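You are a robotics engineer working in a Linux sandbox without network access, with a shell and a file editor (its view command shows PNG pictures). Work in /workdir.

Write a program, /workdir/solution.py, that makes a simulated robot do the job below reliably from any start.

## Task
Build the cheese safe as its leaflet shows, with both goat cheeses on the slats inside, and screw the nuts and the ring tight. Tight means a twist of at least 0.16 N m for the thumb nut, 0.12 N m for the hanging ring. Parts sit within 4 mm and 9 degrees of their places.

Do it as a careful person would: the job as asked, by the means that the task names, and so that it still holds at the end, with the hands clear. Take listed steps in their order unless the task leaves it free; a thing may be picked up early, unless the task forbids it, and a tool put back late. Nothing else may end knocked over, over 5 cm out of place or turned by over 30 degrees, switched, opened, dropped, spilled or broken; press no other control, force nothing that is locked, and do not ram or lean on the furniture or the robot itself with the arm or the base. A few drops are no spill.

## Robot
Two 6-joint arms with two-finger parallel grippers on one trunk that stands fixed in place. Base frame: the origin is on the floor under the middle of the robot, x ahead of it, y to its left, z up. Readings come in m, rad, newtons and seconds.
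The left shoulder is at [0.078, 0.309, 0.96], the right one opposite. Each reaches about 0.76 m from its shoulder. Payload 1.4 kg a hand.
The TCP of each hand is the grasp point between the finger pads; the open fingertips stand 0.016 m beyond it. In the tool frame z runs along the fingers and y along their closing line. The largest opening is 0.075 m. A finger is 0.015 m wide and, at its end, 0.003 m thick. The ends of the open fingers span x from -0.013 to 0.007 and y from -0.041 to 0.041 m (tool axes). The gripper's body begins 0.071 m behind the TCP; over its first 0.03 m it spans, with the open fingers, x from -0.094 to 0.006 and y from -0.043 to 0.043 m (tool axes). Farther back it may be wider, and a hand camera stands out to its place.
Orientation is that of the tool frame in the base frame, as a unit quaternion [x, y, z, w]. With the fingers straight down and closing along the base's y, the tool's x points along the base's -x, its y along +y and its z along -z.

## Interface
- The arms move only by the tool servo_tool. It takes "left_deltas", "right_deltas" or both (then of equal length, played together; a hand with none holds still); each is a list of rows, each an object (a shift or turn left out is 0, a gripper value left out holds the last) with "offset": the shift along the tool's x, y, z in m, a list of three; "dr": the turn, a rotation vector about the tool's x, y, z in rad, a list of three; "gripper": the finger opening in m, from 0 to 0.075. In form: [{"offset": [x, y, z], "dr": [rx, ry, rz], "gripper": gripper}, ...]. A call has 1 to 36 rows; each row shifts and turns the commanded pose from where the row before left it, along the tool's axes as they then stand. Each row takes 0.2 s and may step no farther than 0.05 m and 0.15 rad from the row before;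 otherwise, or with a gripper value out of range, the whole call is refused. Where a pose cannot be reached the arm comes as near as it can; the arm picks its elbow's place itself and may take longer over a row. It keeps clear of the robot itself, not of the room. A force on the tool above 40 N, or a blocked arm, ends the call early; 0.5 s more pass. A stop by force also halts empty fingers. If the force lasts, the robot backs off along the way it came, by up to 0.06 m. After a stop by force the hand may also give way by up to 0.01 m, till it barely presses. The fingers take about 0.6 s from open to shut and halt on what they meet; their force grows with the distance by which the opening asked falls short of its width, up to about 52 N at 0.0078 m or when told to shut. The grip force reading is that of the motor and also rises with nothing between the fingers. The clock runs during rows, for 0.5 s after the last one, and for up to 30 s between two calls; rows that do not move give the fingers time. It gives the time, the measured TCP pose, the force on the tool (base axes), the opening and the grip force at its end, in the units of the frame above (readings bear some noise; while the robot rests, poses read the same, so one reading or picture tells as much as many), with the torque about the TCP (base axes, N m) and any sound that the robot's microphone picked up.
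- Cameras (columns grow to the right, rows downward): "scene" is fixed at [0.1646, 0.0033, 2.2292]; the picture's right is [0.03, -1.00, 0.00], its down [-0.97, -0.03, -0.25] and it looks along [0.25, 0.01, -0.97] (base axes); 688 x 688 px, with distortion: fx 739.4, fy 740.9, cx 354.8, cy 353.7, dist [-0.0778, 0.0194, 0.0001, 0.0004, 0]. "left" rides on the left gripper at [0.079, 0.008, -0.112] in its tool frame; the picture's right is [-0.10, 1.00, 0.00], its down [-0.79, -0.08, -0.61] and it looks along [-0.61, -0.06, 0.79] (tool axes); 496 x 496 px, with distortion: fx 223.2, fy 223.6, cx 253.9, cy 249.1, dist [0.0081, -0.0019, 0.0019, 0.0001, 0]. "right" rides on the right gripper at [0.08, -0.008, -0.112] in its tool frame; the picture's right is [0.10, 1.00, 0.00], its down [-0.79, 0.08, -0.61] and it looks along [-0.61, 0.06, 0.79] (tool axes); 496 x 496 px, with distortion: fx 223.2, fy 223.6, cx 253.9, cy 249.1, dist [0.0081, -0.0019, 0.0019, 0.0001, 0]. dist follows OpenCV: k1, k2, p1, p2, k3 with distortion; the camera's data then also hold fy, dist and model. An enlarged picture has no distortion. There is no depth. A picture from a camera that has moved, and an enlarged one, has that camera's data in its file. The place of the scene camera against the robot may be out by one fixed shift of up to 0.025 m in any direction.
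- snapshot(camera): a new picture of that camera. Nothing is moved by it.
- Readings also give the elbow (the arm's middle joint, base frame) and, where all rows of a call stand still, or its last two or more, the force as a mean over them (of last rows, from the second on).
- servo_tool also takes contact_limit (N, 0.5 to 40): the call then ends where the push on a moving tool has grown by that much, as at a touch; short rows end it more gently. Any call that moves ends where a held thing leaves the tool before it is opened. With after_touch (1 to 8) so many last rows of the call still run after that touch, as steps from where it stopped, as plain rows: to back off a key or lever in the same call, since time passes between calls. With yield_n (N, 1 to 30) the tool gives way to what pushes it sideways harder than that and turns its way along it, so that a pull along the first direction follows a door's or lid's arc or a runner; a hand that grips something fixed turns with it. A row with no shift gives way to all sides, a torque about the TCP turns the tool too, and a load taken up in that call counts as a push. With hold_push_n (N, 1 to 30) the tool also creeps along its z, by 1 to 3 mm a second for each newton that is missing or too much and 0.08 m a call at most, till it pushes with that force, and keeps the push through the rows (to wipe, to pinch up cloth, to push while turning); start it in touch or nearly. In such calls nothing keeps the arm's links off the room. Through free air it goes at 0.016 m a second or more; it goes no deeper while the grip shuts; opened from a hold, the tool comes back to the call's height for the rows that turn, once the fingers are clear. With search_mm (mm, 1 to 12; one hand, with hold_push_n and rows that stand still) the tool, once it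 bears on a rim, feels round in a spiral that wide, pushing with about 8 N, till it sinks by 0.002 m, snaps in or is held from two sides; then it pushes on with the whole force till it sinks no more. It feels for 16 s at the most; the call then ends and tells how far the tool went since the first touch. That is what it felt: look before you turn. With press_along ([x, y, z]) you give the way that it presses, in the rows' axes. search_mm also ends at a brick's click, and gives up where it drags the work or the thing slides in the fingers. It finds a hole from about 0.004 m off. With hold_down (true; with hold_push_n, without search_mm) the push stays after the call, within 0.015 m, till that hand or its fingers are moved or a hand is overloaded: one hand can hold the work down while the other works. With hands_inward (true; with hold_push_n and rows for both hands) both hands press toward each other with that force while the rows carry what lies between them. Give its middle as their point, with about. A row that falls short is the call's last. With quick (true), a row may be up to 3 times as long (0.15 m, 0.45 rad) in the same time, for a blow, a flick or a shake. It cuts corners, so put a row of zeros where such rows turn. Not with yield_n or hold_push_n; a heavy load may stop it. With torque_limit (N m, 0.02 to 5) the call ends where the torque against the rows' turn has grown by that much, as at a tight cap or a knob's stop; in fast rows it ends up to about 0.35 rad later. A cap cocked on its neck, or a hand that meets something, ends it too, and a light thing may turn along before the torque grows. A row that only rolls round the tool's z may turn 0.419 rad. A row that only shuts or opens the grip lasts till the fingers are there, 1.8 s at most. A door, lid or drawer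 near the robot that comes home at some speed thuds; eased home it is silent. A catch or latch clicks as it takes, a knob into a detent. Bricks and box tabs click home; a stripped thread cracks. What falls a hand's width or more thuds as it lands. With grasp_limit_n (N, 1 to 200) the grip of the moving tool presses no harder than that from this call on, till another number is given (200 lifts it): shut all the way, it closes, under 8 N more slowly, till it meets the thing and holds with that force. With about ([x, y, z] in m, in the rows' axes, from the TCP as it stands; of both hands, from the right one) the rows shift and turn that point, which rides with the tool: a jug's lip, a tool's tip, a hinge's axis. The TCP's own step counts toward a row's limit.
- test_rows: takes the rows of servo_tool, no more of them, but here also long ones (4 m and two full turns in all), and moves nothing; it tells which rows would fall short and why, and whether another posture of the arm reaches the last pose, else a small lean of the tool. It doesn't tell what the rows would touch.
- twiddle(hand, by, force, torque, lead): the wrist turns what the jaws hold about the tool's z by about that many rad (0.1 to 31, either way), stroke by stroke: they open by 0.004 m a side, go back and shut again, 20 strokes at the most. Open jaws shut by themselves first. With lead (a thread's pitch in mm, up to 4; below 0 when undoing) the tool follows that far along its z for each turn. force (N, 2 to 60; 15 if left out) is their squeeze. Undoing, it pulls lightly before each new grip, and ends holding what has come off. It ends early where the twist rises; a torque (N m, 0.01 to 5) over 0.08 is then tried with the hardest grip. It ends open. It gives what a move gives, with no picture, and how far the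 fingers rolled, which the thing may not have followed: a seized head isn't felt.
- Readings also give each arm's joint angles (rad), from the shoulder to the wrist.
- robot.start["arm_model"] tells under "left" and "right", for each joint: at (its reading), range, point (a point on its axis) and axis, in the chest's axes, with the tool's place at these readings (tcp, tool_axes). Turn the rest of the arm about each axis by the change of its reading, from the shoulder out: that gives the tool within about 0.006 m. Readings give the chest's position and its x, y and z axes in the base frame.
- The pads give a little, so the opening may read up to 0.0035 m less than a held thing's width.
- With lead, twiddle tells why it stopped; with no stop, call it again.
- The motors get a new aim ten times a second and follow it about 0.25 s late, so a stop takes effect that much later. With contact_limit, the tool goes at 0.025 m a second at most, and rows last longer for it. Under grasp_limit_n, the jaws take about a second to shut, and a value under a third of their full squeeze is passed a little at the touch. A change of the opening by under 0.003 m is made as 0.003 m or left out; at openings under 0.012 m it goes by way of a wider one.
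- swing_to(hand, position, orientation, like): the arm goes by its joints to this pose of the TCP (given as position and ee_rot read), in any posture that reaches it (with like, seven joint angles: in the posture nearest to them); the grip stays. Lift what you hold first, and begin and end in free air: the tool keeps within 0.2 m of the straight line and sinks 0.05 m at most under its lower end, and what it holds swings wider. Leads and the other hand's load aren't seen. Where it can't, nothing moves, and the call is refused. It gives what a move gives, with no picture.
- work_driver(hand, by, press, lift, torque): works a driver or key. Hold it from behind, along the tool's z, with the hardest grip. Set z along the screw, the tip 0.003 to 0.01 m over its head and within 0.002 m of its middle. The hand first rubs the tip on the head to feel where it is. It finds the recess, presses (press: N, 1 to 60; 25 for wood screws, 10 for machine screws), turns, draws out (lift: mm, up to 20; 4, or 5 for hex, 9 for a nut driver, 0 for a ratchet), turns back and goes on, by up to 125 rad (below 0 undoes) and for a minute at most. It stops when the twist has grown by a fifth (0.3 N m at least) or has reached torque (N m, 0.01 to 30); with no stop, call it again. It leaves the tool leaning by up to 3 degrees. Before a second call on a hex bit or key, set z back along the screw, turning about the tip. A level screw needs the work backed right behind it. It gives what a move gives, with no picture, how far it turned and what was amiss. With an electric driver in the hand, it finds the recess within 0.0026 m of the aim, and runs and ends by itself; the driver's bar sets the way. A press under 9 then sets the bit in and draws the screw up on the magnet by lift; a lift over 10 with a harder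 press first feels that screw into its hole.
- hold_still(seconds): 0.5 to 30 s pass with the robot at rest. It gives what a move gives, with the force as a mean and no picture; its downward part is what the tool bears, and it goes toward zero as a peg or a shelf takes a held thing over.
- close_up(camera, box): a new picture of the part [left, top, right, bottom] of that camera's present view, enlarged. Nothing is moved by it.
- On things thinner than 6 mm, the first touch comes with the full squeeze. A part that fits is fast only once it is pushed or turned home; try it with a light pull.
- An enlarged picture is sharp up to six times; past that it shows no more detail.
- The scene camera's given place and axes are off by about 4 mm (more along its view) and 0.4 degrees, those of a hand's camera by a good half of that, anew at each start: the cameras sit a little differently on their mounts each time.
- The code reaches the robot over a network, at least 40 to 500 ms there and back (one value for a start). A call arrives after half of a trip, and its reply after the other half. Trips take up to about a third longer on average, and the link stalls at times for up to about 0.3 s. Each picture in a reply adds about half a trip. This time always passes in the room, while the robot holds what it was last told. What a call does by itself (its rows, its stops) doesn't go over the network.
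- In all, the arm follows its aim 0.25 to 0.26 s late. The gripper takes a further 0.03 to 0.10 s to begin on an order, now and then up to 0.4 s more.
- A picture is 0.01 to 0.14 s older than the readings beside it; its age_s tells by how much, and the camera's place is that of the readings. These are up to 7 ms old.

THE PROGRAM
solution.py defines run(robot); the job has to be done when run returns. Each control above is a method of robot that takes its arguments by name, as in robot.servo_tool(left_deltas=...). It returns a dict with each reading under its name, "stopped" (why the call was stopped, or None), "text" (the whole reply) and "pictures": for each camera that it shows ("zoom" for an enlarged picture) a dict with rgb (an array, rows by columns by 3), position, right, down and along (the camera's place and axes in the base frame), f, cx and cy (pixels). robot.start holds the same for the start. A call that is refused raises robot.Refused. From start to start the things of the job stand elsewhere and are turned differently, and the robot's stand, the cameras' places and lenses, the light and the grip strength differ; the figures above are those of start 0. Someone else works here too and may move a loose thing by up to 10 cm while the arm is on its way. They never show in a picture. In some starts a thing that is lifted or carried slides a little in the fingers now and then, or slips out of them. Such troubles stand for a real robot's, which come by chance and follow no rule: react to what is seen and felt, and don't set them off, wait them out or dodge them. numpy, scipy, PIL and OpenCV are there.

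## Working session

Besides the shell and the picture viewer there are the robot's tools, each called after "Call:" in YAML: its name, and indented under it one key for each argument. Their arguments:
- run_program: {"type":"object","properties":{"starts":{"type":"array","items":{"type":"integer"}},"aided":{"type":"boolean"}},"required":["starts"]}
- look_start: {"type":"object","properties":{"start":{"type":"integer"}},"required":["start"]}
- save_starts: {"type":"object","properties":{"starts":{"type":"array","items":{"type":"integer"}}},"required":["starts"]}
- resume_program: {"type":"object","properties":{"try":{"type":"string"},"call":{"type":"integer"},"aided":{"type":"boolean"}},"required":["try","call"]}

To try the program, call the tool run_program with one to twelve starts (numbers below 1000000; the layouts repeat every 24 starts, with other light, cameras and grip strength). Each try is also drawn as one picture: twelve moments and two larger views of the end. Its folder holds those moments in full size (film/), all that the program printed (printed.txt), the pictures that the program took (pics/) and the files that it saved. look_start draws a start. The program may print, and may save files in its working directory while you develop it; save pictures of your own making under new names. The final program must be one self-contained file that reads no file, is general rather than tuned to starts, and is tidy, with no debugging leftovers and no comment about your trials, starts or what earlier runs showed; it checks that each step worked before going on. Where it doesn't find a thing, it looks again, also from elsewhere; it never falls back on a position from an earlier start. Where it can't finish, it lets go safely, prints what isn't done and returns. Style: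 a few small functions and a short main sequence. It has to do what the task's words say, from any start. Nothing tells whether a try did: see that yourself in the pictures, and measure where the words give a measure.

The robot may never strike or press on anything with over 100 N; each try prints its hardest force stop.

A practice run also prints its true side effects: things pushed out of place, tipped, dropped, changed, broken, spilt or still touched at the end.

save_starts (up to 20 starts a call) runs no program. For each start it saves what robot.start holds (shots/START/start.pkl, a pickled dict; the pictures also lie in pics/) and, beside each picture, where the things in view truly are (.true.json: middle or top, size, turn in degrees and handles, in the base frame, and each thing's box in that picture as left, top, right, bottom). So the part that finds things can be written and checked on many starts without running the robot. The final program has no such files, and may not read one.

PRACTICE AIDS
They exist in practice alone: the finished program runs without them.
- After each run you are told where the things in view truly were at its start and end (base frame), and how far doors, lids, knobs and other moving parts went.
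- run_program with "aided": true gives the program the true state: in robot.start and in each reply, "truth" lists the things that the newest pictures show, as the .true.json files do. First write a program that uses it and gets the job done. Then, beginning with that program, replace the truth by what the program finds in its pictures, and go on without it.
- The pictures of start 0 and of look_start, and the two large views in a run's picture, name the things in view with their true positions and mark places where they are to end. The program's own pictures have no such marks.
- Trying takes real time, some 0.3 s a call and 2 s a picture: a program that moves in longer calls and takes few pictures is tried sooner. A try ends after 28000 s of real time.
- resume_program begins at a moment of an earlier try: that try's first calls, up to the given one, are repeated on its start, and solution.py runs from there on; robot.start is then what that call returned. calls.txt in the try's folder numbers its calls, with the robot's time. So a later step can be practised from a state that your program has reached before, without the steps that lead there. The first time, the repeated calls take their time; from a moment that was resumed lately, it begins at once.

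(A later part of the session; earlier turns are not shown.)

```bash
cd /workdir; cat src/e_find.py src/f_ways.py src/g_grips.py
```

```text
# ---------------------------------------------------------------- finding parts

def resting(kind, *turns):
    """How a part lies on the table after these turns, against a flat frame under its middle."""
    shape, T = SHAPES[kind], functools.reduce(np.matmul, [turn(v) for v in turns], np.eye(4))
    return shifted(T, -np.r_[carry(T, shape.middle)[:2], carry(T, shape.corners)[:, 2].min()])


# For each kind: its colour, and its ways to lie with the turns to try (step and span, in degrees).
LOOKS = dict(
    roof=(BLUE, [(resting("roof"), 5, 90)]),
    base=(WOOD, [(resting("base"), 5, 90)]),
    rack=(WOOD, [(resting("rack"), 5, 180)]),
    leaflet=(PAPER, [(resting("leaflet", -48 * DEG * EZ), 6, 100)]),
    post=(BLUE, [(resting("post"), 18, 360), (resting("post", np.pi / 2 * EY), 8, 180)]),
    cheese=(CREAM, [(resting("cheese"), 360, 360), (resting("cheese", np.pi / 2 * EY), 15, 180)]),
    slat=(WOOD, [(resting("slat"), 4, 180)]),
    nut=(BRASS, [(resting("nut"), 360, 360)]),
    ring=(DARK, [(resting("ring", -106.2 * DEG * EX), 15, 360), (resting("ring"), 20, 180)]),
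    panel=(WOOD, [(resting("panel", np.pi / 2 * EX), 6, 180)]))
# Turns that leave a part's outline as it is, but not its edges.
VARIANTS = dict(post=[turn(k * np.pi / 2 * EZ) for k in range(4)], base=[np.eye(4), turn(np.pi / 2 * EZ)])


def on_table(shift_mm, turn_deg):
    return spread(vec(shift_mm, shift_mm, 0.25), vec(0.2, 0.2, turn_deg))


def table_edge(view, bodies):
    """How far ahead of the robot the table begins."""
    spots = np.stack(np.meshgrid(np.arange(0.1, 0.6, MM), np.arange(-0.5, 0.5, 0.01), TABLE_Z), -1)[:, :, 0]
    pixels = view.project(spots)
    hidden = cast([body for body in bodies if body.kind == "robot"], view.T[:3, 3], view.rays(pixels))[2].reshape(pixels.shape[:2]) >= 0
    share = np.percentile(view.colours(view.sample(pixels))[..., TABLE] * (view.inside(pixels) & ~hidden), 65, axis=0)
    return spots[0, np.cumsum(share - 0.8 * np.percentile(share, 85)).argmin() + 1, 0]


def unexplained(cell, view, colour):
    """For each pixel: how much it has this colour without a known body being the reason, and whether one covers it."""
    bodies = cell.bodies()
    _, _, colours, owners = render(view, bodies, 2)
    opaque = np.array([body.kind in ("robot", "leaflet") for body in bodies] + [False])[owners]
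    reason = opaque | (owners >= 0) & ((colours == colour) | (colours == OTHER))

    def grown(mask, by):
        return cv2.dilate(cv2.resize(mask.astype(np.uint8), (view.size,) * 2), np.ones((by, by))) > 0

    return view.like[..., colour].astype(np.float32) * ~grown(reason, 3), grown(owners >= 0, 1)


def template(view, shape, T, colour):
    """Pixel offsets on a shape and just round it, from the pixel of its middle."""
    centre, corners = view.project(carry(T, shape.middle)), view.project(carry(T, shape.corners))
    step = max(np.sqrt(np.prod(np.ptp(corners, axis=0))) / 28, 1.0)
    grid = np.stack(np.meshgrid(*[np.arange(a - 3 * step, b + 3 * step, step) for a, b in zip(corners.min(0), corners.max(0))]), -1)
    depth, colours = shape.cast(carry(inverse(T), view.T[:3, 3]), view.rays(grid) @ T[:3, :3])
    on = (np.isfinite(depth) & (colours == colour)).reshape(grid.shape[:2])
    around = (cv2.dilate(on.astype(np.uint8), np.ones((5, 5))) > 0) & ~np.isfinite(depth).reshape(on.shape)
    return [np.round(grid[mask] - centre).astype(int) for mask in (on, around)]


def proposals(cell, view, kind):
    """Poses at which a part of this kind would explain the picture's colours, the best first."""
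    (colour, rests), shape, found = LOOKS[kind], SHAPES[kind], []
    like, covered = unexplained(cell, view, colour)
    tile = view.size // (8 if shape.reach < 0.1 else 4)
    inner = np.where(covered, np.maximum(like, 0.35), like)

    def mean(picture, pixels):
        return cv2.remap(picture, pixels.astype(np.int16), None, cv2.INTER_NEAREST, borderMode=cv2.BORDER_REPLICATE).mean(1)

    for (rest, step, span), corner in itertools.product(rests, itertools.product(range(0, view.size, tile), repeat=2)):
        height = TABLE_Z + carry(rest, shape.middle)[2]
        spot = view.on_level(vec(*corner) + tile / 2, height)[0]
        if not (0.05 < spot[0] < 1.15 and abs(spot[1]) < 0.85):
            continue
        size = view.scale(spot) * np.sort(shape.high - shape.low)[1]
        seeds = corner + np.stack(np.meshgrid(*[np.arange(0, tile, max(int(size / 16), 2))] * 2), -1).reshape(-1, 2)
        seeds = seeds[mean(like, seeds[:, None] + RANDOM.normal(0, size / 4, (24, 2)).astype(int)) > 0.42]
        for yaw in np.arange(0, span, step) * DEG if len(seeds) else ():
            on, around = template(view, shape, flat(*spot[:2], yaw) @ rest, colour)
            scores = mean(inner, seeds[:, None] + on) - mean(like, seeds[:, None] + around)
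            odds = 1.0 if rest is rests[0][0] else 0.8
            found.append((scores.max() * odds, flat(*view.on_level(seeds[scores.argmax()], height)[0, :2], yaw) @ rest))
    kept = []
    for score, T in sorted(found, key=lambda entry: -entry[0]):
        if score > 0.22 and len(kept) < 12 and all(np.abs(difference(T, other) / spread(20, 40)).max() > 1 for _, other in kept):
            kept.append((score, T))
    return kept


def confirm(cell, camera, body, T):
    """Fits a body to a close picture from a proposed pose; it stays there if edges and colours agree."""
    belief, bodies = cell.belief, cell.bodies() + [body]
    view, before, results = camera.zoom(carry(T, body.shape.corners * 1.15)), belief.state(), []
    for leaning in (0, spread((0, 0, 3), (5, 5, 0))):
        belief.restore(before)
        belief.put(body, T, None, on_table(3 + 70 * body.shape.reach, 5) + leaning)
        belief.nudge(rough_step(belief, view, [body], bodies, alone=True))
        rough = body.T
        for variant in VARIANTS.get(body.kind, [np.eye(4)]):
            belief.restore(before)
            belief.put(body, rough @ variant, None, spread(20, 3) if body.kind == "leaflet" else on_table(40, 12) + leaning)
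            pairs = fit(belief, [view], [body], bodies, 3 * MM + 0.05 * body.shape.reach)
            results.append((agreement(pairs)[0] + likeness(view, body, bodies), belief.state()))
        score, state = max(results, key=lambda result: result[0])
        if not 0.75 < score < 1.2:
            break
    trace("confirm", body.kind, round(score, 2), len(results))
    belief.restore(state if score > 1.05 else before)
    return score > 1.05


def overlaps(body, T, other):
    return (other.shape.distance(carry(inverse(other.T) @ T, body.shape.skin)) < 1.5 * MM).mean() > 0.3


def find(cell, view, missing):
    """Looks in one picture for the bodies that are missing, the plainest first; those found join the known ones."""
    for least, kind in itertools.product((0.55, 0.25), LOOKS):
        wanted, refused = [body for body in missing if body.kind == kind and body not in cell.things], 0
        for score, T in proposals(cell, view, kind) if wanted else ():
            plain = score > least - 2 * SHAPES[kind].reach
            if wanted and plain and refused < 3 and not any(overlaps(wanted[-1], T, other) for other in cell.things):
                if confirm(cell, view.camera, wanted[-1], T):
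                    cell.things.append(wanted.pop())
                else:
                    refused += 1
                trace("find", kind, round(score, 2))


# ---------------------------------------------------------------- free ways

FAR = 0.03


def table_gaps(shape, poses):
    return (poses[..., 2, :3] @ shape.corners.T).min(-1) + poses[..., 2, 3] - TABLE_Z


def gaps(shape, poses, bodies):
    """For each pose of a shape: how near it comes to the bodies, up to FAR. The robot counts as 15 mm nearer."""
    result, middles, back = np.full(len(poses), FAR), poses[:, :3, :3] @ shape.middle + poses[:, :3, 3], inverse(poses)
    for body in bodies:
        T, extra = body.T, 15 * MM * (body.kind == "robot")
        off = np.abs(carry(inverse(T), middles) - body.shape.middle) - (body.shape.high - body.shape.low) / 2
        near = np.flatnonzero(np.linalg.norm(np.maximum(off, 0), axis=1) < shape.reach + FAR)
        for some in np.array_split(near, len(near) // 100 + 1):
            D = (back[some] @ T).astype(np.float32)
            points = D[:, :3, :3] @ body.shape.skin.T.astype(np.float32) + D[:, :3, 3:]
            room = ((shape.high - shape.low) / 2 + FAR + extra).astype(np.float32)[:, None]
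            which, number = np.nonzero((np.abs(points - shape.middle.astype(np.float32)[:, None]) < room).all(1))
            if len(which):
                np.minimum.at(result, some[which], shape.distance(points[which, :, number]) - extra)
    return result


def clearance(arm, postures, bodies, hand=None):
    """For each posture: how near the arm, its hand and its load come to the bodies and the table."""
    frames = joint_frames(arm.shoulder, postures)
    movers = [(hand or arm.hand.shape, frames[6]), (LINKS[1], frames[2]), (LINKS[2], frames[3])]
    if arm.held and not hand:
        movers.append((arm.held.shape, frames[6] @ arm.held.local))
    return np.min([np.minimum(gaps(shape, poses, bodies), table_gaps(shape, poses)) for shape, poses in movers], 0)


def is_free(cell, arm, first, last, ends):
    """Whether the arm gets from one posture to another; near the route's ends it may pass as closely as there."""
    postures = np.linspace(first, last, int(np.abs(last - first).max() / 0.035) + 3)
    tools = arm.tool(postures)
    places = tools[:, :3, 3]
    need = np.min([np.minimum(0.02, gap - MM + 0.08 * np.linalg.norm(places - end, axis=1)) for end, gap in ends], 0)
    if arm.held and places[:, 0].min() < min(cell.edge + 0.03, *(end[0] - MM for end, _ in ends)):
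        return False
    return all((clearance(arm, postures[k::3], cell.obstacles(arm)) >= need[k::3]).all() for k in range(3))


def way_points(cell, arm, first, last):
    """Postures over both ends of a route, and others that lie more or less between them."""
    lifted = np.array([shifted(arm.tool(q), rise * EZ + back * unit((arm.shoulder - arm.tool(q)[:3, 3]) * (1, 1, 0)))
                       for q in (first, last) for rise, back in ((0.03, 0), (0.06, 0.01), (0.11, 0), (0.11, 0.06), (0.17, 0.1), (0.03, 0.08))])
    blends = first + RANDOM.uniform(0, 1, (60, 1)) * (last - first)
    noise = RANDOM.normal(size=(60, 3)) * (0.25, 0.35, 0.25) - (0, 0.35, 0)
    blends[:, :4] += np.c_[noise, -noise[:, 1:].sum(1)]
    postures = np.clip(np.r_[arm.posture(lifted), blends], JOINT_LOW + 0.05, JOINT_HIGH - 0.05)
    return postures[clearance(arm, postures, cell.obstacles(arm)) > np.where(np.arange(len(postures)) < len(lifted), 0.004, 0.02)]


def cheapest_path(costs, sources, ends):
    """The cheapest chain of nodes from one of the sources to one of the ends."""
    totals, before, _ = dijkstra(np.where(np.isfinite(costs), costs + 1e-9, 0), indices=sources, return_predecessors=True, min_only=True)
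    path = [min(ends, key=totals.__getitem__)]
    while before[path[0]] >= 0:
        path.insert(0, before[path[0]])
    return path if len(path) > 1 else None


def route(cell, arm, goal):
    """Postures that lead to the goal clear of everything, or None."""
    nodes = np.array([arm.q, goal])
    ends = list(zip(arm.tool(nodes)[:, :3, 3], clearance(arm, nodes, cell.obstacles(arm))))
    if ends[1][1] < 0:
        return None
    if is_free(cell, arm, *nodes, ends):
        return [goal]
    nodes = np.r_[nodes, way_points(cell, arm, *nodes)]
    places, checked = arm.tool(nodes)[:, :3, 3], set()
    costs = np.abs(nodes - nodes[:, None]).max(-1) + 4 * np.linalg.norm(places - places[:, None], axis=-1) + 0.15
    costs[0, 1] = np.inf
    while len(checked) < 250 and (path := cheapest_path(costs, [0], [1])):
        for a, b in zip(path, path[1:]):
            if (a, b) not in checked and not is_free(cell, arm, nodes[a], nodes[b], ends):
                costs[a, b] = np.inf
            checked.add((a, b))
            if costs[a, b] == np.inf:
                break
        else:
            return nodes[path[1:]]
    return None


def viewpoint(cell, arm, points, distance, across=None, shun=(), lowest=0.0):
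    """A posture from which the arm's camera sees these points; across names a line of sight to differ from."""
    postures = np.r_[[arm.q], RANDOM.uniform(JOINT_LOW + 0.15, JOINT_HIGH - 0.15, (30000, 6)) * (0.6, 1, 1, 1, 0.8, 0.8)]
    tools = arm.tool(postures)
    cameras = tools @ arm.camera.local
    sight = points.mean(0) - cameras[:, :3, 3]
    x, y, z = np.einsum("ni,nij->jn", unit(sight), cameras[:, :3, :3])
    cost = np.abs(np.linalg.norm(sight, axis=1) - distance) / 0.08 + 0.3 * np.abs(postures - arm.q).max(1)
    cost += np.where((z > 0) & (np.hypot(x * 0.7, y + 0.35) < 0.25) & (tools[:, 2, 3] > TABLE_Z + lowest), 0, np.inf)
    if across is None:
        cost += 2 * unit(sight)[:, 2]
    else:
        cost += 3 * (unit(sight * (1, 1, 0)) @ unit(across * (1, 1, 0))) ** 2 + 3 * np.abs(unit(sight)[:, 2] + 0.35)
    cost[0] -= 0.7
    best = np.argsort(cost)[:min(80, np.isfinite(cost).sum())]
    bodies = cell.obstacles(arm)
    best = best[clearance(arm, postures[best], bodies + list(shun)) > FAR - MM] if len(best) else best
    for number in best[:40]:
        origin = cameras[number, :3, 3]
        depth = cast(bodies, origin, unit(points - origin))[0]
        cost[number] += 8 * (depth < np.linalg.norm(points - origin, axis=1) - 0.02).mean()
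    return postures[min(best[:40], key=cost.__getitem__)] if len(best) else None


# ---------------------------------------------------------------- grips, and chains of them

def yaws(count, span=2 * np.pi):
    return np.array([turn(k * span / count * EZ) for k in range(count)])


def flipped(turns, axis, height):
    return np.r_[turns, turns @ turn(np.pi * unit(axis), height * MM * EZ)]


# The turns that leave each part as it is.
SAME = dict(slat=yaws(2), cheese=flipped(yaws(24), EX, 15.7), post=flipped(yaws(1), EX + EY, 50), panel=flipped(yaws(2), EX, 49.5),
            roof=yaws(4), nut=yaws(24), ring=yaws(2))
# Where each part is pinched: x and z of the spot, closing line, width, how far past the TCP the spot lies (mm), and a cost.
PINCHES = dict(
    slat=[(x, z, EY, 12, 11, abs(x) / 40 + (z - 9) / 5) for x in (-22, 0, 22) for z in (9, 11, 12.5)],
    cheese=[(0, z, EY, 56, 5, (z - 17) / 10) for z in (17, 22)],
    post=[(0, z, side * EY, 26, 9, cost) for z, cost in ((3, 1.5), (12, 0), (26, 0), (50, 0.5), (74, 0), (88, 0), (97, 1.5)) for side in SIGNS],
    panel=[(x, 91, EY, 6, 7, abs(x) / 80) for x in (-42, -20, 0, 20, 42)],
    roof=[(0, z, R[:3, 1], 36, 9, (z - 23) / 10) for z in (23, 25.5) for R in yaws(6, np.pi / 2)],
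    nut=[(0, z, EY, 24, 11.5, (z - 9.5) / 4) for z in (9.5, 11, 12.5)],
    ring=[(0, z, axis, 26, 11, 0.3) for z in (8, 11) for axis in (EX, EY)] + [(0, 30, EX, 35.5, depth, 0.5) for depth in (8, 13)]
    + [(0, 42, EY, 6, 5, 0)])
HOVER = 0.04


@functools.cache
def grips(kind):
    """The tool poses, in the part's frame, that hold it without the hand touching it elsewhere."""
    found = []
    for x, z, axis, width, depth, cost in PINCHES[kind]:
        upright = pose(vec(x, 0, z) * MM, np.array([np.cross(EZ, axis), axis, -EZ]).T)
        tools = np.array([upright @ turn(angle * EY) @ pose(-depth * MM * EZ) for angle in np.arange(0, 360, 7.5) * DEG])
        clear = gaps(hand_shape(round(width) + 6), tools, [Body(kind, np.eye(4))]) > 1.5 * MM
        found += [(tool, width * MM, cost) for tool in tools[clear]]
    return SimpleNamespace(**dict(zip(("tools", "widths", "costs"), map(np.array, zip(*found)))))


def tightness(room, scale):
    return np.where(room > 0.15 * scale, 3 * np.exp(-np.maximum(room, 0) / scale), np.inf)


class Spot:
    """A pose at which a part is taken or left, with the cost of each grip there, by arm and equal turn."""

    def __init__(self, cell, part, T, rise=HOVER, after=None):
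        self.cell, self.part, self.T, self.rise, self.after, self.checked = cell, part, T, rise, after or self, False
        self.tools = (T @ SAME[part.kind])[:, None] @ grips(part.kind).tools
        self.postures = np.array([arm.posture(self.tools) for arm in cell.arms])
        lifted = np.array([arm.posture(shifted(self.tools, rise * EZ)) for arm in cell.arms])
        self.costs = grips(part.kind).costs / 2 + tightness(np.minimum(leeway(self.postures), leeway(lifted)), 0.1)
        self.costs += 0.5 * (1 + self.tools[..., 2, 2])
        self.rough = self.costs + tightness(table_gaps(hand_shape(40), self.tools), 4 * MM)

    @property
    def cost(self):
        return (self.costs if self.checked else self.rough).min(1)

    def check(self):
        """Adds what it costs to pass close by the other things."""
        if self.checked:
            return
        widths, others = grips(self.part.kind).widths, [body for body in self.cell.things if body is not self.part] + [self.cell.chest]
        self.costs[~np.isfinite(self.rough)], self.checked = np.inf, True
        for (number, arm), width in itertools.product(enumerate(self.cell.arms), np.unique(widths)):
            some = np.isfinite(self.costs[number]) & (widths == width)
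            if some.any():
                room = clearance(arm, self.postures[number][some], others, hand_shape(round(width / MM) + 12))
                self.costs[number][some] += tightness(room, 4 * MM)


def free_places(cell, part, count=10):
    """Places on the table with room for the part, spread out, and outside the ground that is kept free."""
    grid = np.array([(x, y, TABLE_Z) for x in np.arange(cell.edge + 0.05, 0.62, 0.02) for y in np.arange(-0.54, 0.55, 0.02) if x > 0.24])
    taken = np.vstack([carry(body.T, body.shape.skin[::3]) for body in cell.things + cell.kept_free if body is not part])
    room = cKDTree(taken[:, :2]).query(grid[:, :2])[0] - np.linalg.norm(part.shape.high[:2] - part.shape.low[:2]) / 2
    merit = np.where(room > 0.022, np.minimum(room, 0.07) - 0.12 * grid[:, 0] - 0.03 * np.abs(grid[:, 1]), -np.inf)
    places = []
    while len(places) < count and merit.max() > -np.inf:
        places.append(grid[merit.argmax()])
        merit[np.linalg.norm(grid - places[-1], axis=1) < 0.075] = -np.inf
    return places


def rest_spots(cell, part):
    """Where a part may be set down to be taken anew. A ring that is let go at a slant settles upright."""
    spots, count = [], dict(post=12, ring=8, slat=6, roof=3).get(part.kind, 1)
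    for place, yaw in itertools.product(free_places(cell, part), np.arange(count) * (2 * np.pi / count) * (1.02 if count < 8 else 1)):
        frame = flat(*place[:2], yaw)
        spots += [Spot(cell, part, frame @ resting(part.kind))] if part.kind != "panel" else []
        if part.kind == "ring":
            upright = spots[-1]
            spots += [Spot(cell, part, frame @ resting("ring", slant * DEG * EX), after=upright) for slant in (-18, -25)]
            spots += [Spot(cell, part, frame @ LOOKS["ring"][1][0][0])]
    return spots


def cheapest_chain(sources, rests, goals, direct=True):
    """The cheapest chain of spots from a source to a goal, with one grip from each to the next."""
    spots, first, last = sources + rests + goals, len(sources), len(sources) + len(rests)
    arrive, leave = (np.array([spot.cost.ravel() for spot in some]) for some in (spots, [spot.after for spot in spots]))
    costs = np.array([(row + arrive).min(1) + 3 for row in leave])
    while True:
        costs[:, :first] = costs[last:] = np.inf
        costs[:first, last:] += 0 if direct else np.inf
        path = cheapest_path(costs, range(first), range(last, len(spots)))
        unchecked = [k for k in path or () if not (spots[k].checked and spots[k].after.checked) and (direct or k < last)]
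        if not unchecked:
            return ([spots[k] for k in path], costs[path[:-1], path[1:]].sum()) if path else (None, np.inf)
        for k in unchecked:
            spots[k].check()
            spots[k].after.check()
            arrive[k], leave[k] = spots[k].cost.ravel(), spots[k].after.cost.ravel()
            costs[k], costs[:, k] = (leave[k] + arrive).min(1) + 3, (leave + arrive[k]).min(1) + 3


def first_leg(cell, parts, goals, rise, direct=True):
    """The next carry that brings one of the parts nearer to one of the goals, or to its goal if one grip does."""
    sources = [Spot(cell, part, part.T) for part in parts]
    ends = [Spot(cell, parts[0], goal, rise) for goal in goals]
    chain, cost = cheapest_chain(sources, [], ends) if direct else (None, np.inf)
    if cost > 9.5:
        chain, cost = cheapest_chain(sources, rest_spots(cell, parts[0]), ends, direct)
    if chain is None:
        return None
    source, target = chain[:2]
    number, grip = np.unravel_index((source.cost + target.cost).argmin(), source.cost.shape)
    here, there = (spot.tools[spot.costs[number, :, grip].argmin(), grip] for spot in (source, target))
    hold = inverse(source.T) @ here
    trace("leg", source.part.kind, cell.arms[number].name, len(chain) - 1, round(cost, 1), "pitch", *(round(np.arccos(-T[2, 2]) / DEG) for T in (here, there)))
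    return SimpleNamespace(part=source.part, arm=cell.arms[number], hold=hold, width=grips(source.part.kind).widths[grip],
                           target=there @ inverse(hold), goal=ends.index(target) if target in ends else None, cost=cost, length=len(chain) - 1)
```

```bash
cd /workdir; cat src/h_cell.py src/i_survey.py src/j_carry.py src/k_base.py src/z_main.py; cat rv.py dbg.sh ed.py
```

```text
# ---------------------------------------------------------------- the robot at its table

STOCK = dict(leaflet=1, roof=1, base=1, rack=1, post=4, cheese=2, slat=4, nut=4, ring=1)


class Cell:
    """The robot, the things that it knows of, and the plain moves and looks."""

    def __init__(self, robot):
        self.robot, self.belief, self.things, self.kept_free = robot, Belief(), [], []
        self.arms = [Arm(robot, name, self.belief) for name in ("left", "right")]
        self.scene = self.belief.add(Camera(robot, "scene"), spread(15, 0.35))
        self.chest, self.floor = Body("robot", np.eye(4), shape=CHEST), Body("room", flat(0, 0), shape=FLOOR)
        self.stock = [self.belief.add(Body(kind, np.eye(4)), spread(1, 1)) for kind, count in STOCK.items() for _ in range(count)]
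        self.base = next(body for body in self.stock if body.kind == "base")

    @property
    def edge(self):
        return self.floor.p[0]

    def other(self, arm):
        return self.arms[arm is self.arms[0]]

    def bodies(self):
        return self.things + [self.chest, self.floor] + [body for arm in self.arms for body in arm.bodies]

    def obstacles(self, arm):
        return [body for body in self.things if body is not arm.held] + [self.chest] + self.other(arm).bodies

    def loose(self, kind):
        return [body for body in self.things if body.kind == kind and body.seat is None]

    def unpack_rack(self):
        """From now on the panels count as things of their own."""
        rack, = self.loose("rack")
        rack.shape = EMPTY_RACK
        for y, z in RACK_SLOTS:
            panel = self.belief.add(Body("panel", pose(vec(0, y, z) * MM), rack), spread((1.5, 0.7, 0.2), (0.7, 0.2, 0.3)))
            self.belief.attach(panel, None)
            self.things.append(panel)
            self.stock.append(panel)

    def send(self, rows, **options):
        """Plays rows, given by arm, and tells why they were stopped."""
        count = max(map(len, rows.values()))
        for first in range(0, count, 36):
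            deltas = {arm.name + "_deltas": (own + [{}] * (count - len(own)))[first:first + 36] for arm, own in rows.items()}
            reply = self.robot.servo_tool(**deltas, **options)
            for arm in self.arms:
                arm.read(reply)
            trace("sent", rows, reply)
            if reply["stopped"]:
                return reply["stopped"]
        return None

    def move(self, arm, postures, speed=1.0, gap=None):
        """Takes the arm through postures in free air; the fingers go to gap on the way."""
        if leeway(np.array(postures)).min() < -0.08:
            raise Failed(f"the {arm.name} arm does not reach that far")
        rows = arm.rows(postures, speed)
        if gap is not None:
            rows[0]["gripper"] = gap
        stopped = self.send({arm: rows})
        if arm.held and arm.gap < 0.5 * arm.width - MM:
            raise Failed(f"the {arm.held.kind} has slipped out")
        if stopped:
            raise Failed(f"the {arm.name} arm was stopped: {stopped}")

    def slide(self, arm, tool, speed=0.5, gap=None):
        self.move(arm, arm.line(tool), speed, gap)

    def travel(self, arm, goal, gap=None):
        """Goes to a posture by a free way; the other arm gives way if it has to."""
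        arm.hand.shape = arm.hand.shape if gap is None else hand_shape(round(gap / MM))
        way = route(self, arm, goal)
        if way is None and not self.other(arm).parked:
            self.park(self.other(arm))
            way = route(self, arm, goal)
        if way is None:
            raise Failed(f"no free way for the {arm.name} arm")
        if np.abs(np.array(way) - arm.q).max() > 0.01 or gap is not None:
            self.move(arm, way, 0.8 if arm.held else 1.0, gap)

    def park(self, arm):
        way = None if arm.parked else route(self, arm, arm.park)
        if way is not None:
            self.move(arm, way)

    def make_room(self, arm, tools):
        """Sends the other arm away if it is near the hand at any of these poses."""
        if clearance(arm, arm.posture(np.array(tools)), self.other(arm).bodies, hand_shape(75)).min() < FAR - MM:
            self.park(self.other(arm))

    def jostle(self, *bodies):
        """Allows for what carrying or touching may have done to these bodies."""
        for body in bodies:
            self.belief.loosen(body, on_table(1.5, 0.5) * (1, 1, 0, 0, 0, 1) if body is self.base else spread(1.2, 1.2))

    def settle(self, views, subjects, together=False):
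        """Corrects what is believed by these pictures, and tells whether the subjects were where they were expected."""
        belief, bodies, before = self.belief, self.bodies(), self.belief.state()
        trace("before", self, views, subjects)
        for widen in (False, True):
            step = np.zeros(len(belief.P))
            for body in subjects[:1] if widen and not together else ():
                belief.loosen(body, on_table(8, 3) if body is self.base else spread(5, 6))
            for group in [subjects] if together else [[body] for body in subjects]:
                if stray(belief, views[0], group[0]) > 10 * MM:
                    rough = rough_step(belief, views[0], group, bodies)
                    belief.nudge(rough)
                    step += rough
            belief.nudge(-step)
            pairs = fit(belief, views, [body for body in self.things if body.kind != "leaflet"], bodies, first_step=step)
            scores = [agreement(pairs, body)[0] + max(likeness(view, body, bodies) for view in views) for body in subjects]
            trace("look", self, views, subjects, scores, widen)
            if (np.median if together else min)(scores) > 0.9:
                return True
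            belief.restore(before)
        return False

    def expect(self, cameras, subjects, points=None):
        """Takes a close picture of the subjects with each camera; they have to be about where they are believed to be."""
        points = np.vstack([carry(body.T, body.shape.corners) for body in subjects]) if points is None else points
        if not self.settle([camera.zoom(points, 0.17 if camera is self.scene else 0.45) for camera in cameras], subjects):
            raise Failed(f"the {subjects[0].kind} is not where it should be")


# ---------------------------------------------------------------- taking stock

TABLE_CORNERS = np.array([(x, y, TABLE_Z) for x in (0.15, 1.0) for y in (-0.7, 0.65)])


def missing(cell):
    return [body for body in cell.stock if body not in cell.things]


def look_round(cell, arm, spot):
    """A wide look at a spot of the table with a hand's camera: it tells the arm's errors and shows hidden parts."""
    posture = viewpoint(cell, arm, spot + 0.08 * np.array(CORNERS) + 0.1 * EZ, 0.3, lowest=0.22)
    if posture is None:
        return
    cell.travel(arm, posture)
    view, bodies = arm.camera.zoom(spot, 1.0), cell.bodies()
    if arm.camera.white is None:
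        arm.camera.white = table_white(view, bodies)
    subjects = [body for body in cell.things if in_view(view, body) and body.kind != "leaflet"]
    if subjects and cell.settle([view], subjects, together=True) and missing(cell):
        find(cell, view, missing(cell))


def first_survey(cell):
    for arm in cell.arms:
        cell.park(arm)
    view = cell.scene.zoom(TABLE_CORNERS)
    cell.scene.white = table_white(view, cell.bodies())
    cell.floor.local = flat(table_edge(view, cell.bodies()), 0)
    find(cell, view, missing(cell))
    if cell.base not in cell.things:
        raise Failed("the base was not found")
    for arm in cell.arms:
        for ahead, aside in ((0.0, 0.1), (-0.1, 0.35), (-0.05, -0.05)):
            look_round(cell, arm, vec(cell.base.p[0] + ahead, aside * arm.side, TABLE_Z))
        cell.park(arm)
    cell.floor.local = flat(table_edge(view, cell.bodies()), 0)
    cell.unpack_rack()


# ---------------------------------------------------------------- taking, carrying and fitting parts

SEATS = dict(
    slat=[pose((0, y, 26.3 * MM)) for y in NOTCHES],
    cheese=[pose(vec(0, side * 33.4, 38.3) * MM) for side in SIGNS],
    post=[pose((corner * 78.1 + 20 * EZ) * MM, rotation((k + 2) * np.pi / 2 * EZ)) for k, corner in enumerate(CORNERS)],
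    panel=[turn(k * np.pi / 2 * EZ) @ pose(vec(0, 78.1, 20) * MM) for k in range(4)],
    roof=[pose(120 * MM * EZ)],
    nut=[pose((corner * 78.1 + 132 * EZ) * MM) for corner in CORNERS],
    ring=[pose(149 * MM * EZ)])
# How far over its seat a part first meets what guides it, and how well it has to be lined up there.
ENTRY = dict(slat=0.004, cheese=0.0, post=0.12, panel=0.1, roof=0.02, nut=0.008, ring=0.008)
LEEWAY = dict(slat=spread((2, 0.6, 2), (3, 1.5, 0.6)), cheese=spread(1.5, 3), post=spread((0.6, 0.6, 2), (0.6, 0.6, 1.5)),
              panel=spread((0.7, 0.4, 2), (0.8, 0.5, 0.35)), roof=spread((0.6, 0.6, 2), (0.7, 0.7, 0.3)),
              nut=spread((0.6, 0.6, 1.5), (1.5, 1.5, 30)), ring=spread((0.6, 0.6, 1.5), (1.5, 1.5, 10)))
SQUEEZE = dict(cheese=4)


def line_up(cell, arm, wanted, look, leeway, tries=3):
    """Looks and corrects till the tool, or the part that it holds, is at the pose wanted."""
    for _ in range(tries):
        look()
        mover = arm.held or arm
        error = difference(mover.T, wanted())
        trace("line up", error / spread(1, 1))
        if (np.abs(error) < leeway).all():
            return True
        cell.slide(arm, wanted() @ inverse(mover.T) @ arm.T)
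    return False


def shut(cell, arm, width, force):
    cell.send({arm: [dict(gripper=0.0), {}]}, grasp_limit_n=force)
    return width - 5 * MM < arm.gap < width + 3 * MM


def take(cell, leg):
    arm, part = leg.arm, leg.part
    hover = max(HOVER, carry(part.T, part.shape.corners)[:, 2].max() + 0.025 - (part.T @ leg.hold)[2, 3])
    cell.make_room(arm, [part.T @ leg.hold])
    cell.travel(arm, arm.posture(shifted(part.T @ leg.hold, hover * EZ)), min(leg.width + 15 * MM, 0.075))
    look = functools.partial(cell.expect, [arm.camera], [part])
    line_up(cell, arm, lambda: shifted(part.T @ leg.hold, hover * EZ), look, spread((3, 2.5, 4), 4))
    cell.slide(arm, part.T @ leg.hold)
    line_up(cell, arm, lambda: part.T @ leg.hold, look, spread(1.5, 2), 2)
    off = difference(part.T @ leg.hold, arm.T) * (1, 0, 1, 0, 1, 0)
    if not shut(cell, arm, leg.width, SQUEEZE.get(part.kind, 200)):
        raise Failed(f"the fingers missed the {part.kind}")
    cell.belief.put(part, arm.T @ inverse(nudged(leg.hold, off)), arm, spread((2, 0.4, 2), (0.7, 1.5, 0.7)), arm.T[:3, :3])
    arm.held, arm.width = part, leg.width
    cell.slide(arm, shifted(arm.T, HOVER * EZ))


def let_go(cell, arm):
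    """Opens the fingers a little and draws them up and away."""
    part, arm.held = arm.held, None
    cell.belief.attach(part, None)
    cell.send({arm: [dict(gripper=min(arm.gap + 12 * MM, 0.075))]})
    hover = max(0.03, carry(part.T, part.shape.corners)[:, 2].max() + 0.03 - arm.p[2])
    cell.slide(arm, shifted(arm.T, hover * EZ))


def set_down(cell, arm, target):
    part = arm.held
    cell.make_room(arm, [target @ inverse(part.local)])
    cell.travel(arm, arm.posture(shifted(target, 0.03 * EZ) @ inverse(part.local)))
    cell.jostle(part)
    cell.expect([arm.camera, cell.scene], [part])
    cell.slide(arm, shifted(target, -1.5 * MM * EZ) @ inverse(part.local), 0.3)
    let_go(cell, arm)
    cell.belief.put(part, part.T, None, spread((2, 2, 1), (1, 1, 3)))
    cell.expect([arm.camera], [part])


def watch(cell, arm, target):
    """Brings the other hand's camera to a side view of a seat. Gives the cameras to look with, and the points to frame."""
    part, other = arm.held, cell.other(arm)
    points = np.r_[carry(part.T, part.shape.corners), carry(shifted(target, ENTRY[part.kind] / 2 * EZ), part.shape.corners)]
    below = Body("robot", target @ inverse(part.local), shape=arm.hand.shape)
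    posture = viewpoint(cell, other, points[::max(len(points) // 40, 1)], 0.27, part.p - arm.camera.p, [below])
    if posture is None:
        return [arm.camera, cell.scene]
    cell.travel(other, posture)
    return [arm.camera, other.camera]


def offer(cell, arm, seat):
    """Carries the held part over its seat. Gives its pose at a height over the seat, and a way to look at it."""
    part, entry = arm.held, ENTRY[arm.held.kind]

    def over(rise):
        return shifted(cell.base.T @ seat, rise * EZ)

    def look():
        cell.expect(cameras, [part, cell.base], np.r_[carry(part.T, part.shape.corners), carry(over(entry - 0.04), part.shape.corners)])

    cell.make_room(arm, [over(rise) @ inverse(part.local) for rise in (0, entry)])
    cell.travel(arm, arm.posture(over(entry + 0.015) @ inverse(part.local)))
    cell.jostle(part)
    cameras = watch(cell, arm, over(0)) if entry > 0.005 else [arm.camera, cell.scene]
    line_up(cell, arm, lambda: over(entry + 0.015), look, spread(3, 3), 2)
    return over, look


def insert(cell, arm, seat):
    """Lowers the held part into its seat; where it catches on a rim, it is lifted and lined up again."""
    part, entry = arm.held, ENTRY[arm.held.kind]
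    over, look = offer(cell, arm, seat)
    for attempt in range(6):
        aside = pose(RANDOM.normal(size=3) * (0.7 * MM, 0.7 * MM, 0) * (attempt > 1))
        cell.slide(arm, over(entry + 0.004) @ inverse(part.local))
        line_up(cell, arm, lambda: over(entry + 0.004) @ aside, look, LEEWAY[part.kind], 5)
        for rise in sorted({max(entry - 0.01, 0), entry // 0.07 * 0.025, 0}, reverse=True):
            cell.slide(arm, shifted(over(rise), -2 * MM * (rise == 0) * EZ) @ inverse(part.local), 0.25)
            cell.jostle(part, cell.base)
            look()
            trace("lowered", part.kind, rise, difference(over(rise), part.T) / spread(1, 1), arm.force)
            if part.p[2] - over(rise)[2, 3] > (4 * MM if rise else 2.5 * MM):
                break
        else:
            return
    raise Failed(f"the {part.kind} does not go in")


def note_seated(cell, part, seat, number):
    """Checks that a part stayed in its seat; from now on it rides with the base."""
    cell.belief.put(part, cell.base.T @ seat, cell.base, spread((1.5, 1.5, 0.7), (0.7, 0.7, 2)))
    part.seat = number


def open_seats(cell, kind):
    """The free seats of a kind that come next: the far ones first."""
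    taken = [body.seat for body in cell.things if body.kind == kind]
    ahead = {k: (cell.base.T @ seat)[0, 3] for k, seat in enumerate(SEATS[kind]) if k not in taken}
    return [k for k in ahead if ahead[k] > max(ahead.values()) - 0.04]


def advance(cell, kind):
    """One carry that brings a part of this kind to its seat, or to a better place to take it from."""
    numbers = open_seats(cell, kind)
    leg = first_leg(cell, cell.loose(kind), [cell.base.T @ SEATS[kind][k] for k in numbers], ENTRY[kind] + 0.015)
    if leg is None:
        raise Failed(f"no way to take a {kind}")
    seat = inverse(cell.base.T) @ leg.target
    take(cell, leg)
    if leg.goal is None:
        return set_down(cell, leg.arm, leg.target)
    insert(cell, leg.arm, seat)
    let_go(cell, leg.arm)
    note_seated(cell, leg.part, seat, numbers[leg.goal])
    cell.expect([leg.arm.camera], [leg.part, cell.base], carry(leg.part.T, leg.part.shape.corners * 1.3))
    trace("seated", kind, difference(seat, leg.part.local) / spread(1, 1))


# ---------------------------------------------------------------- bringing the base within reach

def work_place(cell):
    """The arms reach over the safe only when it stands near the table's edge."""
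    return flat(min(max(cell.edge + 0.112, 0.41), cell.base.p[0]), cell.base.p[1])


def in_the_way(cell, goal):
    poses = np.array([between(cell.base.T, goal, share) for share in np.linspace(0, 1, 12)])
    return [body for kind in PINCHES if kind != "panel" for body in cell.loose(kind) if gaps(cell.base.shape, poses[1:], [body]).min() < 0.008]


def put_aside(cell, parts, base):
    """Moves one of these parts to a free place from which it can later be fitted."""
    for part in parts:
        leg = first_leg(cell, [part], [base @ seat for seat in SEATS[part.kind]], ENTRY[part.kind] + 0.015, direct=False)
        if leg:
            take(cell, leg)
            return set_down(cell, leg.arm, leg.target)
    raise Failed(f"no way to take the {parts[0].kind}")


def rod_holds(cell, goal):
    """For each arm, a hold on the near rod on its side that lasts all the way to the goal."""
    choices = []
    for arm in cell.arms:
        rod = max(CORNERS, key=lambda corner: cell.base.T[:3, :3] @ corner @ (-1, arm.side, 0)) * 78.1 * MM + 0.112 * EZ
        tools = np.array([heading_pose(carry(cell.base.T, rod), -arm.side * heading * DEG, pitch * DEG) @ pose(-6 * MM * EZ)
                          for heading in range(25, 80, 8) for pitch in range(0, 60, 6)])
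        holds = inverse(cell.base.T) @ tools
        ways = arm.posture(np.array([shifted(tools, HOVER * EZ), tools, goal @ holds]))
        cost = tightness(leeway(ways).min(0), 0.15) + 0.5 * (1 + tools[:, 2, 2])
        for postures in ways[1:]:
            cost += tightness(clearance(arm, postures, [body for body in cell.things if body is not cell.base] + [cell.chest], hand_shape(25)), 6 * MM)
        if not np.isfinite(cost.min()):
            raise Failed("no way to take hold of the base")
        choices.append(holds[cost.argmin()])
    return choices


def drag_base(cell, goal):
    """Slides the base along the table by its two near rods."""
    base, holds = cell.base, dict(zip(cell.arms, rod_holds(cell, goal)))
    for arm, hold in holds.items():
        look = functools.partial(cell.expect, [arm.camera], [base])
        cell.travel(arm, arm.posture(shifted(base.T @ hold, HOVER * EZ)), 0.025)
        line_up(cell, arm, lambda: shifted(base.T @ hold, HOVER * EZ), look, spread(3, 4))
        cell.slide(arm, base.T @ hold)
        line_up(cell, arm, lambda: base.T @ hold, look, spread(1.2, 3), 2)
    cell.send({arm: [dict(gripper=0.0), {}] for arm in holds}, grasp_limit_n=200)
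    if min(arm.gap for arm in holds) < 2 * MM:
        raise Failed("the fingers missed a rod")
    start, count = base.T, int(np.abs(difference(base.T, goal) / spread(12, 3)).max()) + 1
    ways = {arm: [between(start, goal, k / count) @ inverse(start) @ arm.T for k in range(1, count + 1)] for arm in holds}
    stopped = cell.send({arm: arm.rows(arm.posture(np.array(way))) for arm, way in ways.items()})
    cell.belief.put(base, cell.arms[0].T @ inverse(holds[cell.arms[0]]) if stopped else goal, None, on_table(5, 2))
    cell.send({arm: [dict(gripper=0.022)] for arm in holds})
    cell.expect([arm.camera for arm in holds] + [cell.scene], [base])
    for arm in holds:
        cell.slide(arm, shifted(arm.T, 0.05 * EZ))


def bring_base(cell):
    goal = work_place(cell)
    cell.kept_free = [Body("room", shifted(goal, 0.1 * EX), shape=KEPT_FREE)]
    if np.abs(difference(cell.base.T, goal) / spread(25, 10)).max() > 1:
        while parts := in_the_way(cell, goal):
            put_aside(cell, parts, goal)
        drag_base(cell, goal)


# ---------------------------------------------------------------- the job

def run(robot):
    cell = Cell(robot)
    first_survey(cell)
    bring_base(cell)
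# offline access to a run: exec(open('/workdir/rv.py').read()); cell,views,subjects=reopen(run,n)
exec(open('/workdir/dev.py').read()); _t=trace; exec(open('/workdir/devhead.py').read()); trace=_t
def new_cell(run): return Cell(SimpleNamespace(start=pickle.load(open(f'/workdir/shots/{int(run.split("start")[1])%24}/start.pkl','rb'))))
def reopen(run,n):
    run=glob.glob(f'/workdir/runs/{run}')[0]; cell=new_cell(run)
    if os.path.exists(f'{run}/dbg/pre{n}.pkl'):
        st,names,subs=pickle.load(open(f'{run}/dbg/pre{n}.pkl','rb')); load_state(cell,st)
        cams={c.name:c for c in [cell.scene]+[a.camera for a in cell.arms]}
        views=[View(loadpic(f'{run}/pics/{n-len(names)+1+k:03d}_zoom.png'),cams[c]) for k,c in enumerate(names)]
        return cell,views,[cell.belief.frames[k] for k in subs]
    load_state(cell,pickle.load(open(f'{run}/dbg/step{n}.pkl','rb'))); return cell,None,None
#!/bin/bash
# dbg.sh run cols n1 n2 ... -> tmp/a.png from overlay jpgs
cd /workdir; python3 - "$@" <<'P'
import sys,cv2,numpy as np,glob
run,cols=sys.argv[1],int(sys.argv[2]); T=[]
for n in sys.argv[3:]:
    r=run
    if ':' in n: r,n=n.split(':')
    im=cv2.imread(f'runs/{r}/dbg/{int(n.rstrip("w")):04d}{"w"*n.endswith("w")}.jpg')
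    for k in range(im.shape[1]//496):
        t=im[:,k*496:k*496+496].copy(); cv2.putText(t,n,(5,22),0,.7,(0,255,255),2); T.append(t)
T+=[T[0]*0]*(-len(T)%cols)
cv2.imwrite('tmp/a.png',np.vstack([np.hstack(T[i:i+cols]) for i in range(0,len(T),cols)]))
P
def sub(f,a,b,n=1):
    f='/workdir/src/'+f if '/' not in f else f
    s=open(f).read(); assert s.count(a)>=1,(f,a); assert n==0 or s.count(a)==n,(f,a,s.count(a)); open(f,'w').write(s.replace(a,b))
def redef(f,name,new):
    """replace top-level def/class `name`"""
    import ast
    f='/workdir/src/'+f; s=open(f).read(); L=s.split('\n'); nodes=ast.parse(s).body
    for part in name.split('.'):
        node=[n for n in nodes if getattr(n,'name',None)==part][0]; nodes=node.body
    a=min([node.lineno]+[d.lineno for d in node.decorator_list])-1
    open(f,'w').write('\n'.join(L[:a]+new.strip('\n').split('\n')+L[node.end_lineno:]))
```

```bash
cd /workdir; cat runs/011_start2/log.txt | cut -c1-170 | sed -n '20,330p' | awk 'NR>60' | head -230
```

```text
53 t108 r94 line up [-3.4  2.7  0.8 -1.   0.1 -0.6]
54 t110 r94 sent r1 F[-5 -2  0] g41.0 
55 t110 r95 look r post 1.80
55 t110 r95 line up [ 0.8  1.5 -0.8  0.   0.1  0.1]
56 t112 r96 sent r2 F[1 0 1] g41.0 
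57 t112 r97 look r post 1.78
57 t112 r97 line up [0.6 0.4 2.2 0.  0.1 0.1]
58 t114 r98 sent r1 F[3 0 1] g41.0 
59 t114 r99 look r post 1.79
59 t114 r99 line up [-0.7 -0.2 -1.  -0.  -0.1  0. ]
60 t116 r100 sent r2 F[ 0 -1  2] g25.2 
61 t118 r102 sent r3 F[-3 -2 -1] g25.2 
62 t124 r108 sent r24 F[ 1 -1  1] g25.2 
64 t124 r112 look r+s post 1.79
65 t127 r114 sent r4 F[ 1 -1 10] g25.2 
66 t128 r115 sent r1 F[-1  0  0] g37.2 
67 t129 r116 sent r2 F[-1  1 -2] g37.2 
68 t129 r117 look r post 1.82
68 t129 r117 leg nut right 2 8.7 pitch 0 0
69 t134 r119 sent l14 F[0 3 3] g66.6 
70 t141 r123 sent r28 F[-2 -2  0] g40.2 
71 t141 r124 look r nut 1.58
71 t141 r124 line up [-2.9 -0.2  1.2  0.2 -0.4 -1.7]
72 t143 r125 sent r3 F[-2 -1  1] g40.2 
73 t143 r127 look r nut 1.32
73 t143 r127 line up [-0.1  1.9 -0.8 -0.2 -0.1 -0.5]
74 t144 r128 sent r1 F[2 2 0] g40.2 
75 t144 r129 look r nut 1.34
75 t144 r129 line up [-0.4 -0.8 -2.6  0.4 -0.   0.1]
76 t146 r129 sent r1 F[ 0  0 -2] g40.2 
77 t148 r130 sent r2 F[0 0 1] g22.4 
78 t149 r132 sent r3 F[ 5  5 -2] g22.4 
79 t152 r135 sent r10 F[2 1 0] g22.4 
81 t152 r138 look r+s nut 1.78
82 t155 r141 sent r4 F[-6 -2  1] g22.4 
83 t156 r142 sent r1 F[0 0 1] g34.4 
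84 t158 r142 sent r2 F[ 1 -1 -1] g34.4 
85 t158 r143 look r nut 1.63
86 t164 r147 sent l27 F[-1  0  1] g23.6 
87 t164 r149 look l base 1.50
87 t164 r149 line up [-0.9  0.5  3.5 -0.2  0.5  0.2]
88 t166 r149 sent l1 F[-5  2 -1] g23.6 
89 t166 r151 look l base 1.54
89 t166 r151 line up [0.7 0.1 0.  0.1 0.  0. ]
90 t169 r152 sent l3 F[ 2 -1  1] g23.6 
91 t169 r153 look l base 1.52
91 t169 r153 line up [-0.1  0.4 -0.4  0.  -0.2  0. ]
92 t173 r155 sent r12 F[6 2 1] g25.4 
93 t173 r156 look r base 1.54
93 t173 r156 line up [-0.1  3.1  1.6 -0.3 -0.2  0.1]
94 t175 r157 sent r1 F[-4 -1  0] g25.4 
95 t175 r158 look r base 1.54
95 t175 r158 line up [-0.8  0.5 -0.5 -0.  -0.3 -0.1]
96 t177 r158 sent r2 F[4 2 0] g25.4 
97 t177 r159 look r base 1.49
97 t177 r159 line up [ 2.6 -1.3 -0.  -0.   0.3  0. ]
98 t178 r160 sent r1 F[-4 -1  1] g25.4 
99 t178 r161 look r base 1.53
99 t178 r161 line up [-0.7 -0.9 -1.1  0.1 -0.1  0.1]
100 t181 r162 sent l2 F[ 1 -1 -1] g5.4 r2 F[-2 -1  1] g5.4 
101 t184 r166 sent l12 F[ 4 -1  0] g5.4 r12 F[5 2 0] g5.4 
102 t186 r167 sent l1 F[ 2 -1  0] g22.4 r1 F[-1 -1 -1] g22.4 
105 t186 r172 look l+r+s base 1.58
106 t190 r173 sent l3 F[ 0  0 -3] g22.4 
107 t191 r173 sent r3 F[ 1  0 -2] g22.4 
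107 t191 r173 step base [482.8   6.3 740.1]
107 t191 r174 leg slat left 1 4.8 pitch 15 15
108 t197 r177 sent r24 F[ 1  0 -4] g22.4 
109 t200 r179 sent l11 F[0 0 1] g27.4 
110 t200 r180 look l slat 1.53
110 t200 r180 line up [-0.5 -0.8  1.6  0.3  0.   0.8]
111 t202 r181 sent l3 F[-5 -1  1] g27.4 
112 t202 r182 look l slat 1.56
112 t202 r182 line up [-1.1  1.6  1.8 -0.1  0.1  0.3]
113 t204 r183 sent l1 F[-4 -1  2] g27.4 
114 t204 r183 look l slat 1.57
114 t204 r183 line up [-0.3 -0.3  0.4 -0.1  0.1  0.3]
115 t206 r184 sent l2 F[-2  0  1] g10.7 
116 t208 r186 sent l3 F[ 0  0 -3] g10.7 
117 t214 r193 sent l20 F[-5  2 -1] g10.7 
119 t214 r196 look l+s slat 1.81 base 1.63
119 t214 r196 line up [-0.8  0.2  3.5  0.5 -0.2  0.6]
120 t216 r197 sent l1 F[-1  0 -1] g10.7 
122 t216 r200 look l+s slat 1.52 base 1.62
122 t216 r200 line up [ 1.8  0.3  0.4 -0.1 -0.4  0.2]
123 t218 r201 sent l1 F[1 0 2] g10.7 
125 t218 r204 look l+s slat 1.43 base 1.65
125 t218 r204 line up [ 0.6  0.7 -4.  -0.1 -0.2  0.2]
126 t221 r205 sent l1 F[-4  3  1] g10.7 
128 t221 r207 look l+s slat 1.46 base 1.63
128 t221 r207 line up [ 0.1  0.2  0.6  0.  -0.1 -0.3]
129 t223 r208 sent l1 F[ 1 -1  3] g10.7 
131 t223 r212 look l+s slat 1.82 base 1.64
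131 t223 r212 lowered slat 0 [ 0.1 -0.3 -1.4  0.2 -0.   0.2] [ 1.  -1.   2.7]
132 t225 r212 sent l1 F[0 0 1] g22.7 
133 t226 r214 sent l2 F[-1  0 -2] g22.7 
134 t226 r215 look l slat 1.82 base 1.58
134 t226 r215 seated slat [ 1.3 -0.5 -0.3  0.2  0.1  0.2]
134 t226 r215 step slat
134 t226 r215 leg slat left 1 4.9 pitch 15 15
135 t231 r217 sent l15 F[-5  0  1] g26.6 
136 t231 r218 look l slat 1.63
136 t231 r218 line up [-1.   1.3  1.2 -0.3 -0.1 -0.5]
137 t234 r219 sent l3 F[-4  0  2] g26.6 
138 t234 r220 look l slat 1.53
138 t234 r220 line up [-0.2 -0.7  1.  -0.1 -0.1  0.2]
139 t236 r221 sent l2 F[0 1 1] g10.8 
140 t237 r222 sent l3 F[-2 -1  0] g10.8 
141 t242 r228 sent l20 F[-5  3  1] g10.8 
143 t242 r230 look l+s slat 1.71 base 1.59
143 t242 r230 line up [-2.3 -5.6  0.3 -0.9  1.4 -0.5]
144 t245 r232 sent l1 F[-5  4  0] g10.8 
146 t245 r235 look l+s slat 1.31 base 1.59
146 t245 r235 line up [-1.   1.1 -0.3 -0.1  0.5  0.1]
147 t248 r236 sent l1 F[-4  4  0] g10.8 
149 t248 r239 look l+s slat 1.29 base 1.58
149 t248 r239 line up [ 1.7  1.4  0.5  0.2 -0.2  0.2]
150 t250 r240 sent l1 F[-3  2  2] g10.8 
152 t250 r243 look l+s slat 1.29 base 1.59
152 t250 r243 line up [ 0.4  1.  -0.2  0.2 -0.2  0.2]
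153 t252 r244 sent l1 F[ 6 -5 -2] g10.8 
155 t252 r247 look l+s slat 1.66 base 1.58
155 t252 r247 line up [-0.2 -1.4  1.5 -0.2  0.1 -0. ]
156 t254 r248 sent l1 F[-7  6  0] g10.8 
158 t254 r251 look l+s slat 1.23 base 1.59
158 t254 r251 line up [-1.1  0.6 -1.   0.1  0.2 -0.2]
159 t257 r252 sent l1 F[ 2 -1  0] g10.8 
161 t257 r254 look l+s slat 1.20 base 1.61
161 t257 r254 line up [-0.4 -0.2 -0.1 -0.2 -0.2 -0.1]
162 t259 r256 sent l2 F[-6  5  6] g10.8 
164 t259 r258 look l+s slat 1.76 base 1.61
164 t259 r258 lowered slat 0 [ 0.4  1.2  2.   0.2 -0.7  0.2] [-6.5  5.1  6.3]
165 t261 r259 sent l1 F[-2  2  2] g22.8 
166 t263 r260 sent l2 F[-1  1 -1] g22.8 
167 t263 r261 look l slat 1.40 base 1.54
167 t263 r261 seated slat [ 0.   0.1  0.1  0.  -0.1 -0.7]
167 t263 r261 step slat
167 t263 r261 leg slat left 1 5 pitch 23 22
168 t267 r263 sent l14 F[3 0 0] g26.8 
169 t267 r264 look l slat 1.56
169 t267 r264 line up [-0.4  2.   0.1 -0.2 -0.3  0.8]
170 t269 r264 sent l3 F[2 0 2] g26.8 
171 t269 r265 look l slat 1.33
171 t269 r265 line up [ 1.8 -2.1  3.5  0.3  0.2 -0.5]
172 t271 r266 sent l1 F[-3 -1  1] g26.8 
173 t271 r267 look l slat 1.28
173 t271 r267 line up [-0.3  1.1 -1.2 -0.1  0.2  0. ]
174 t273 r268 sent l2 F[ 0 -1 -1] g10.8 
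175 t275 r268 sent l4 F[ 1  0 -2] g10.8 
175 t275 r269 trouble Failed('no free way for the left arm')
Traceback (most recent call last):
  File "solution.py", line 1708, in run
    advance(cell, kind); trace('step', cell, kind)
    ~~~~~~~^^^^^^^^^^^^
  File "solution.py", line 1559, in advance
    insert(cell, leg.arm, seat)
    ~~~~~~^^^^^^^^^^^^^^^^^^^^^
  File "solution.py", line 1519, in insert
    over, look = offer(cell, arm, seat)
                 ~~~~~^^^^^^^^^^^^^^^^^
  File "solution.py", line 1509, in offer
    cell.travel(arm, arm.posture(over(entry + 0.015) @ inverse(part.local)))
    ~~~~~~~~~~~^^^^^^^^^^^^^^^^^^^^^^^^^^^^^^^^^^^^^^^^^^^^^^^^^^^^^^^^^^^^^
  File "solution.py", line 1324, in travel
    raise Failed(f"no free way for the {arm.name} arm")
<run_path>.Failed: no free way for the left arm
175 t275 r269 end 
```

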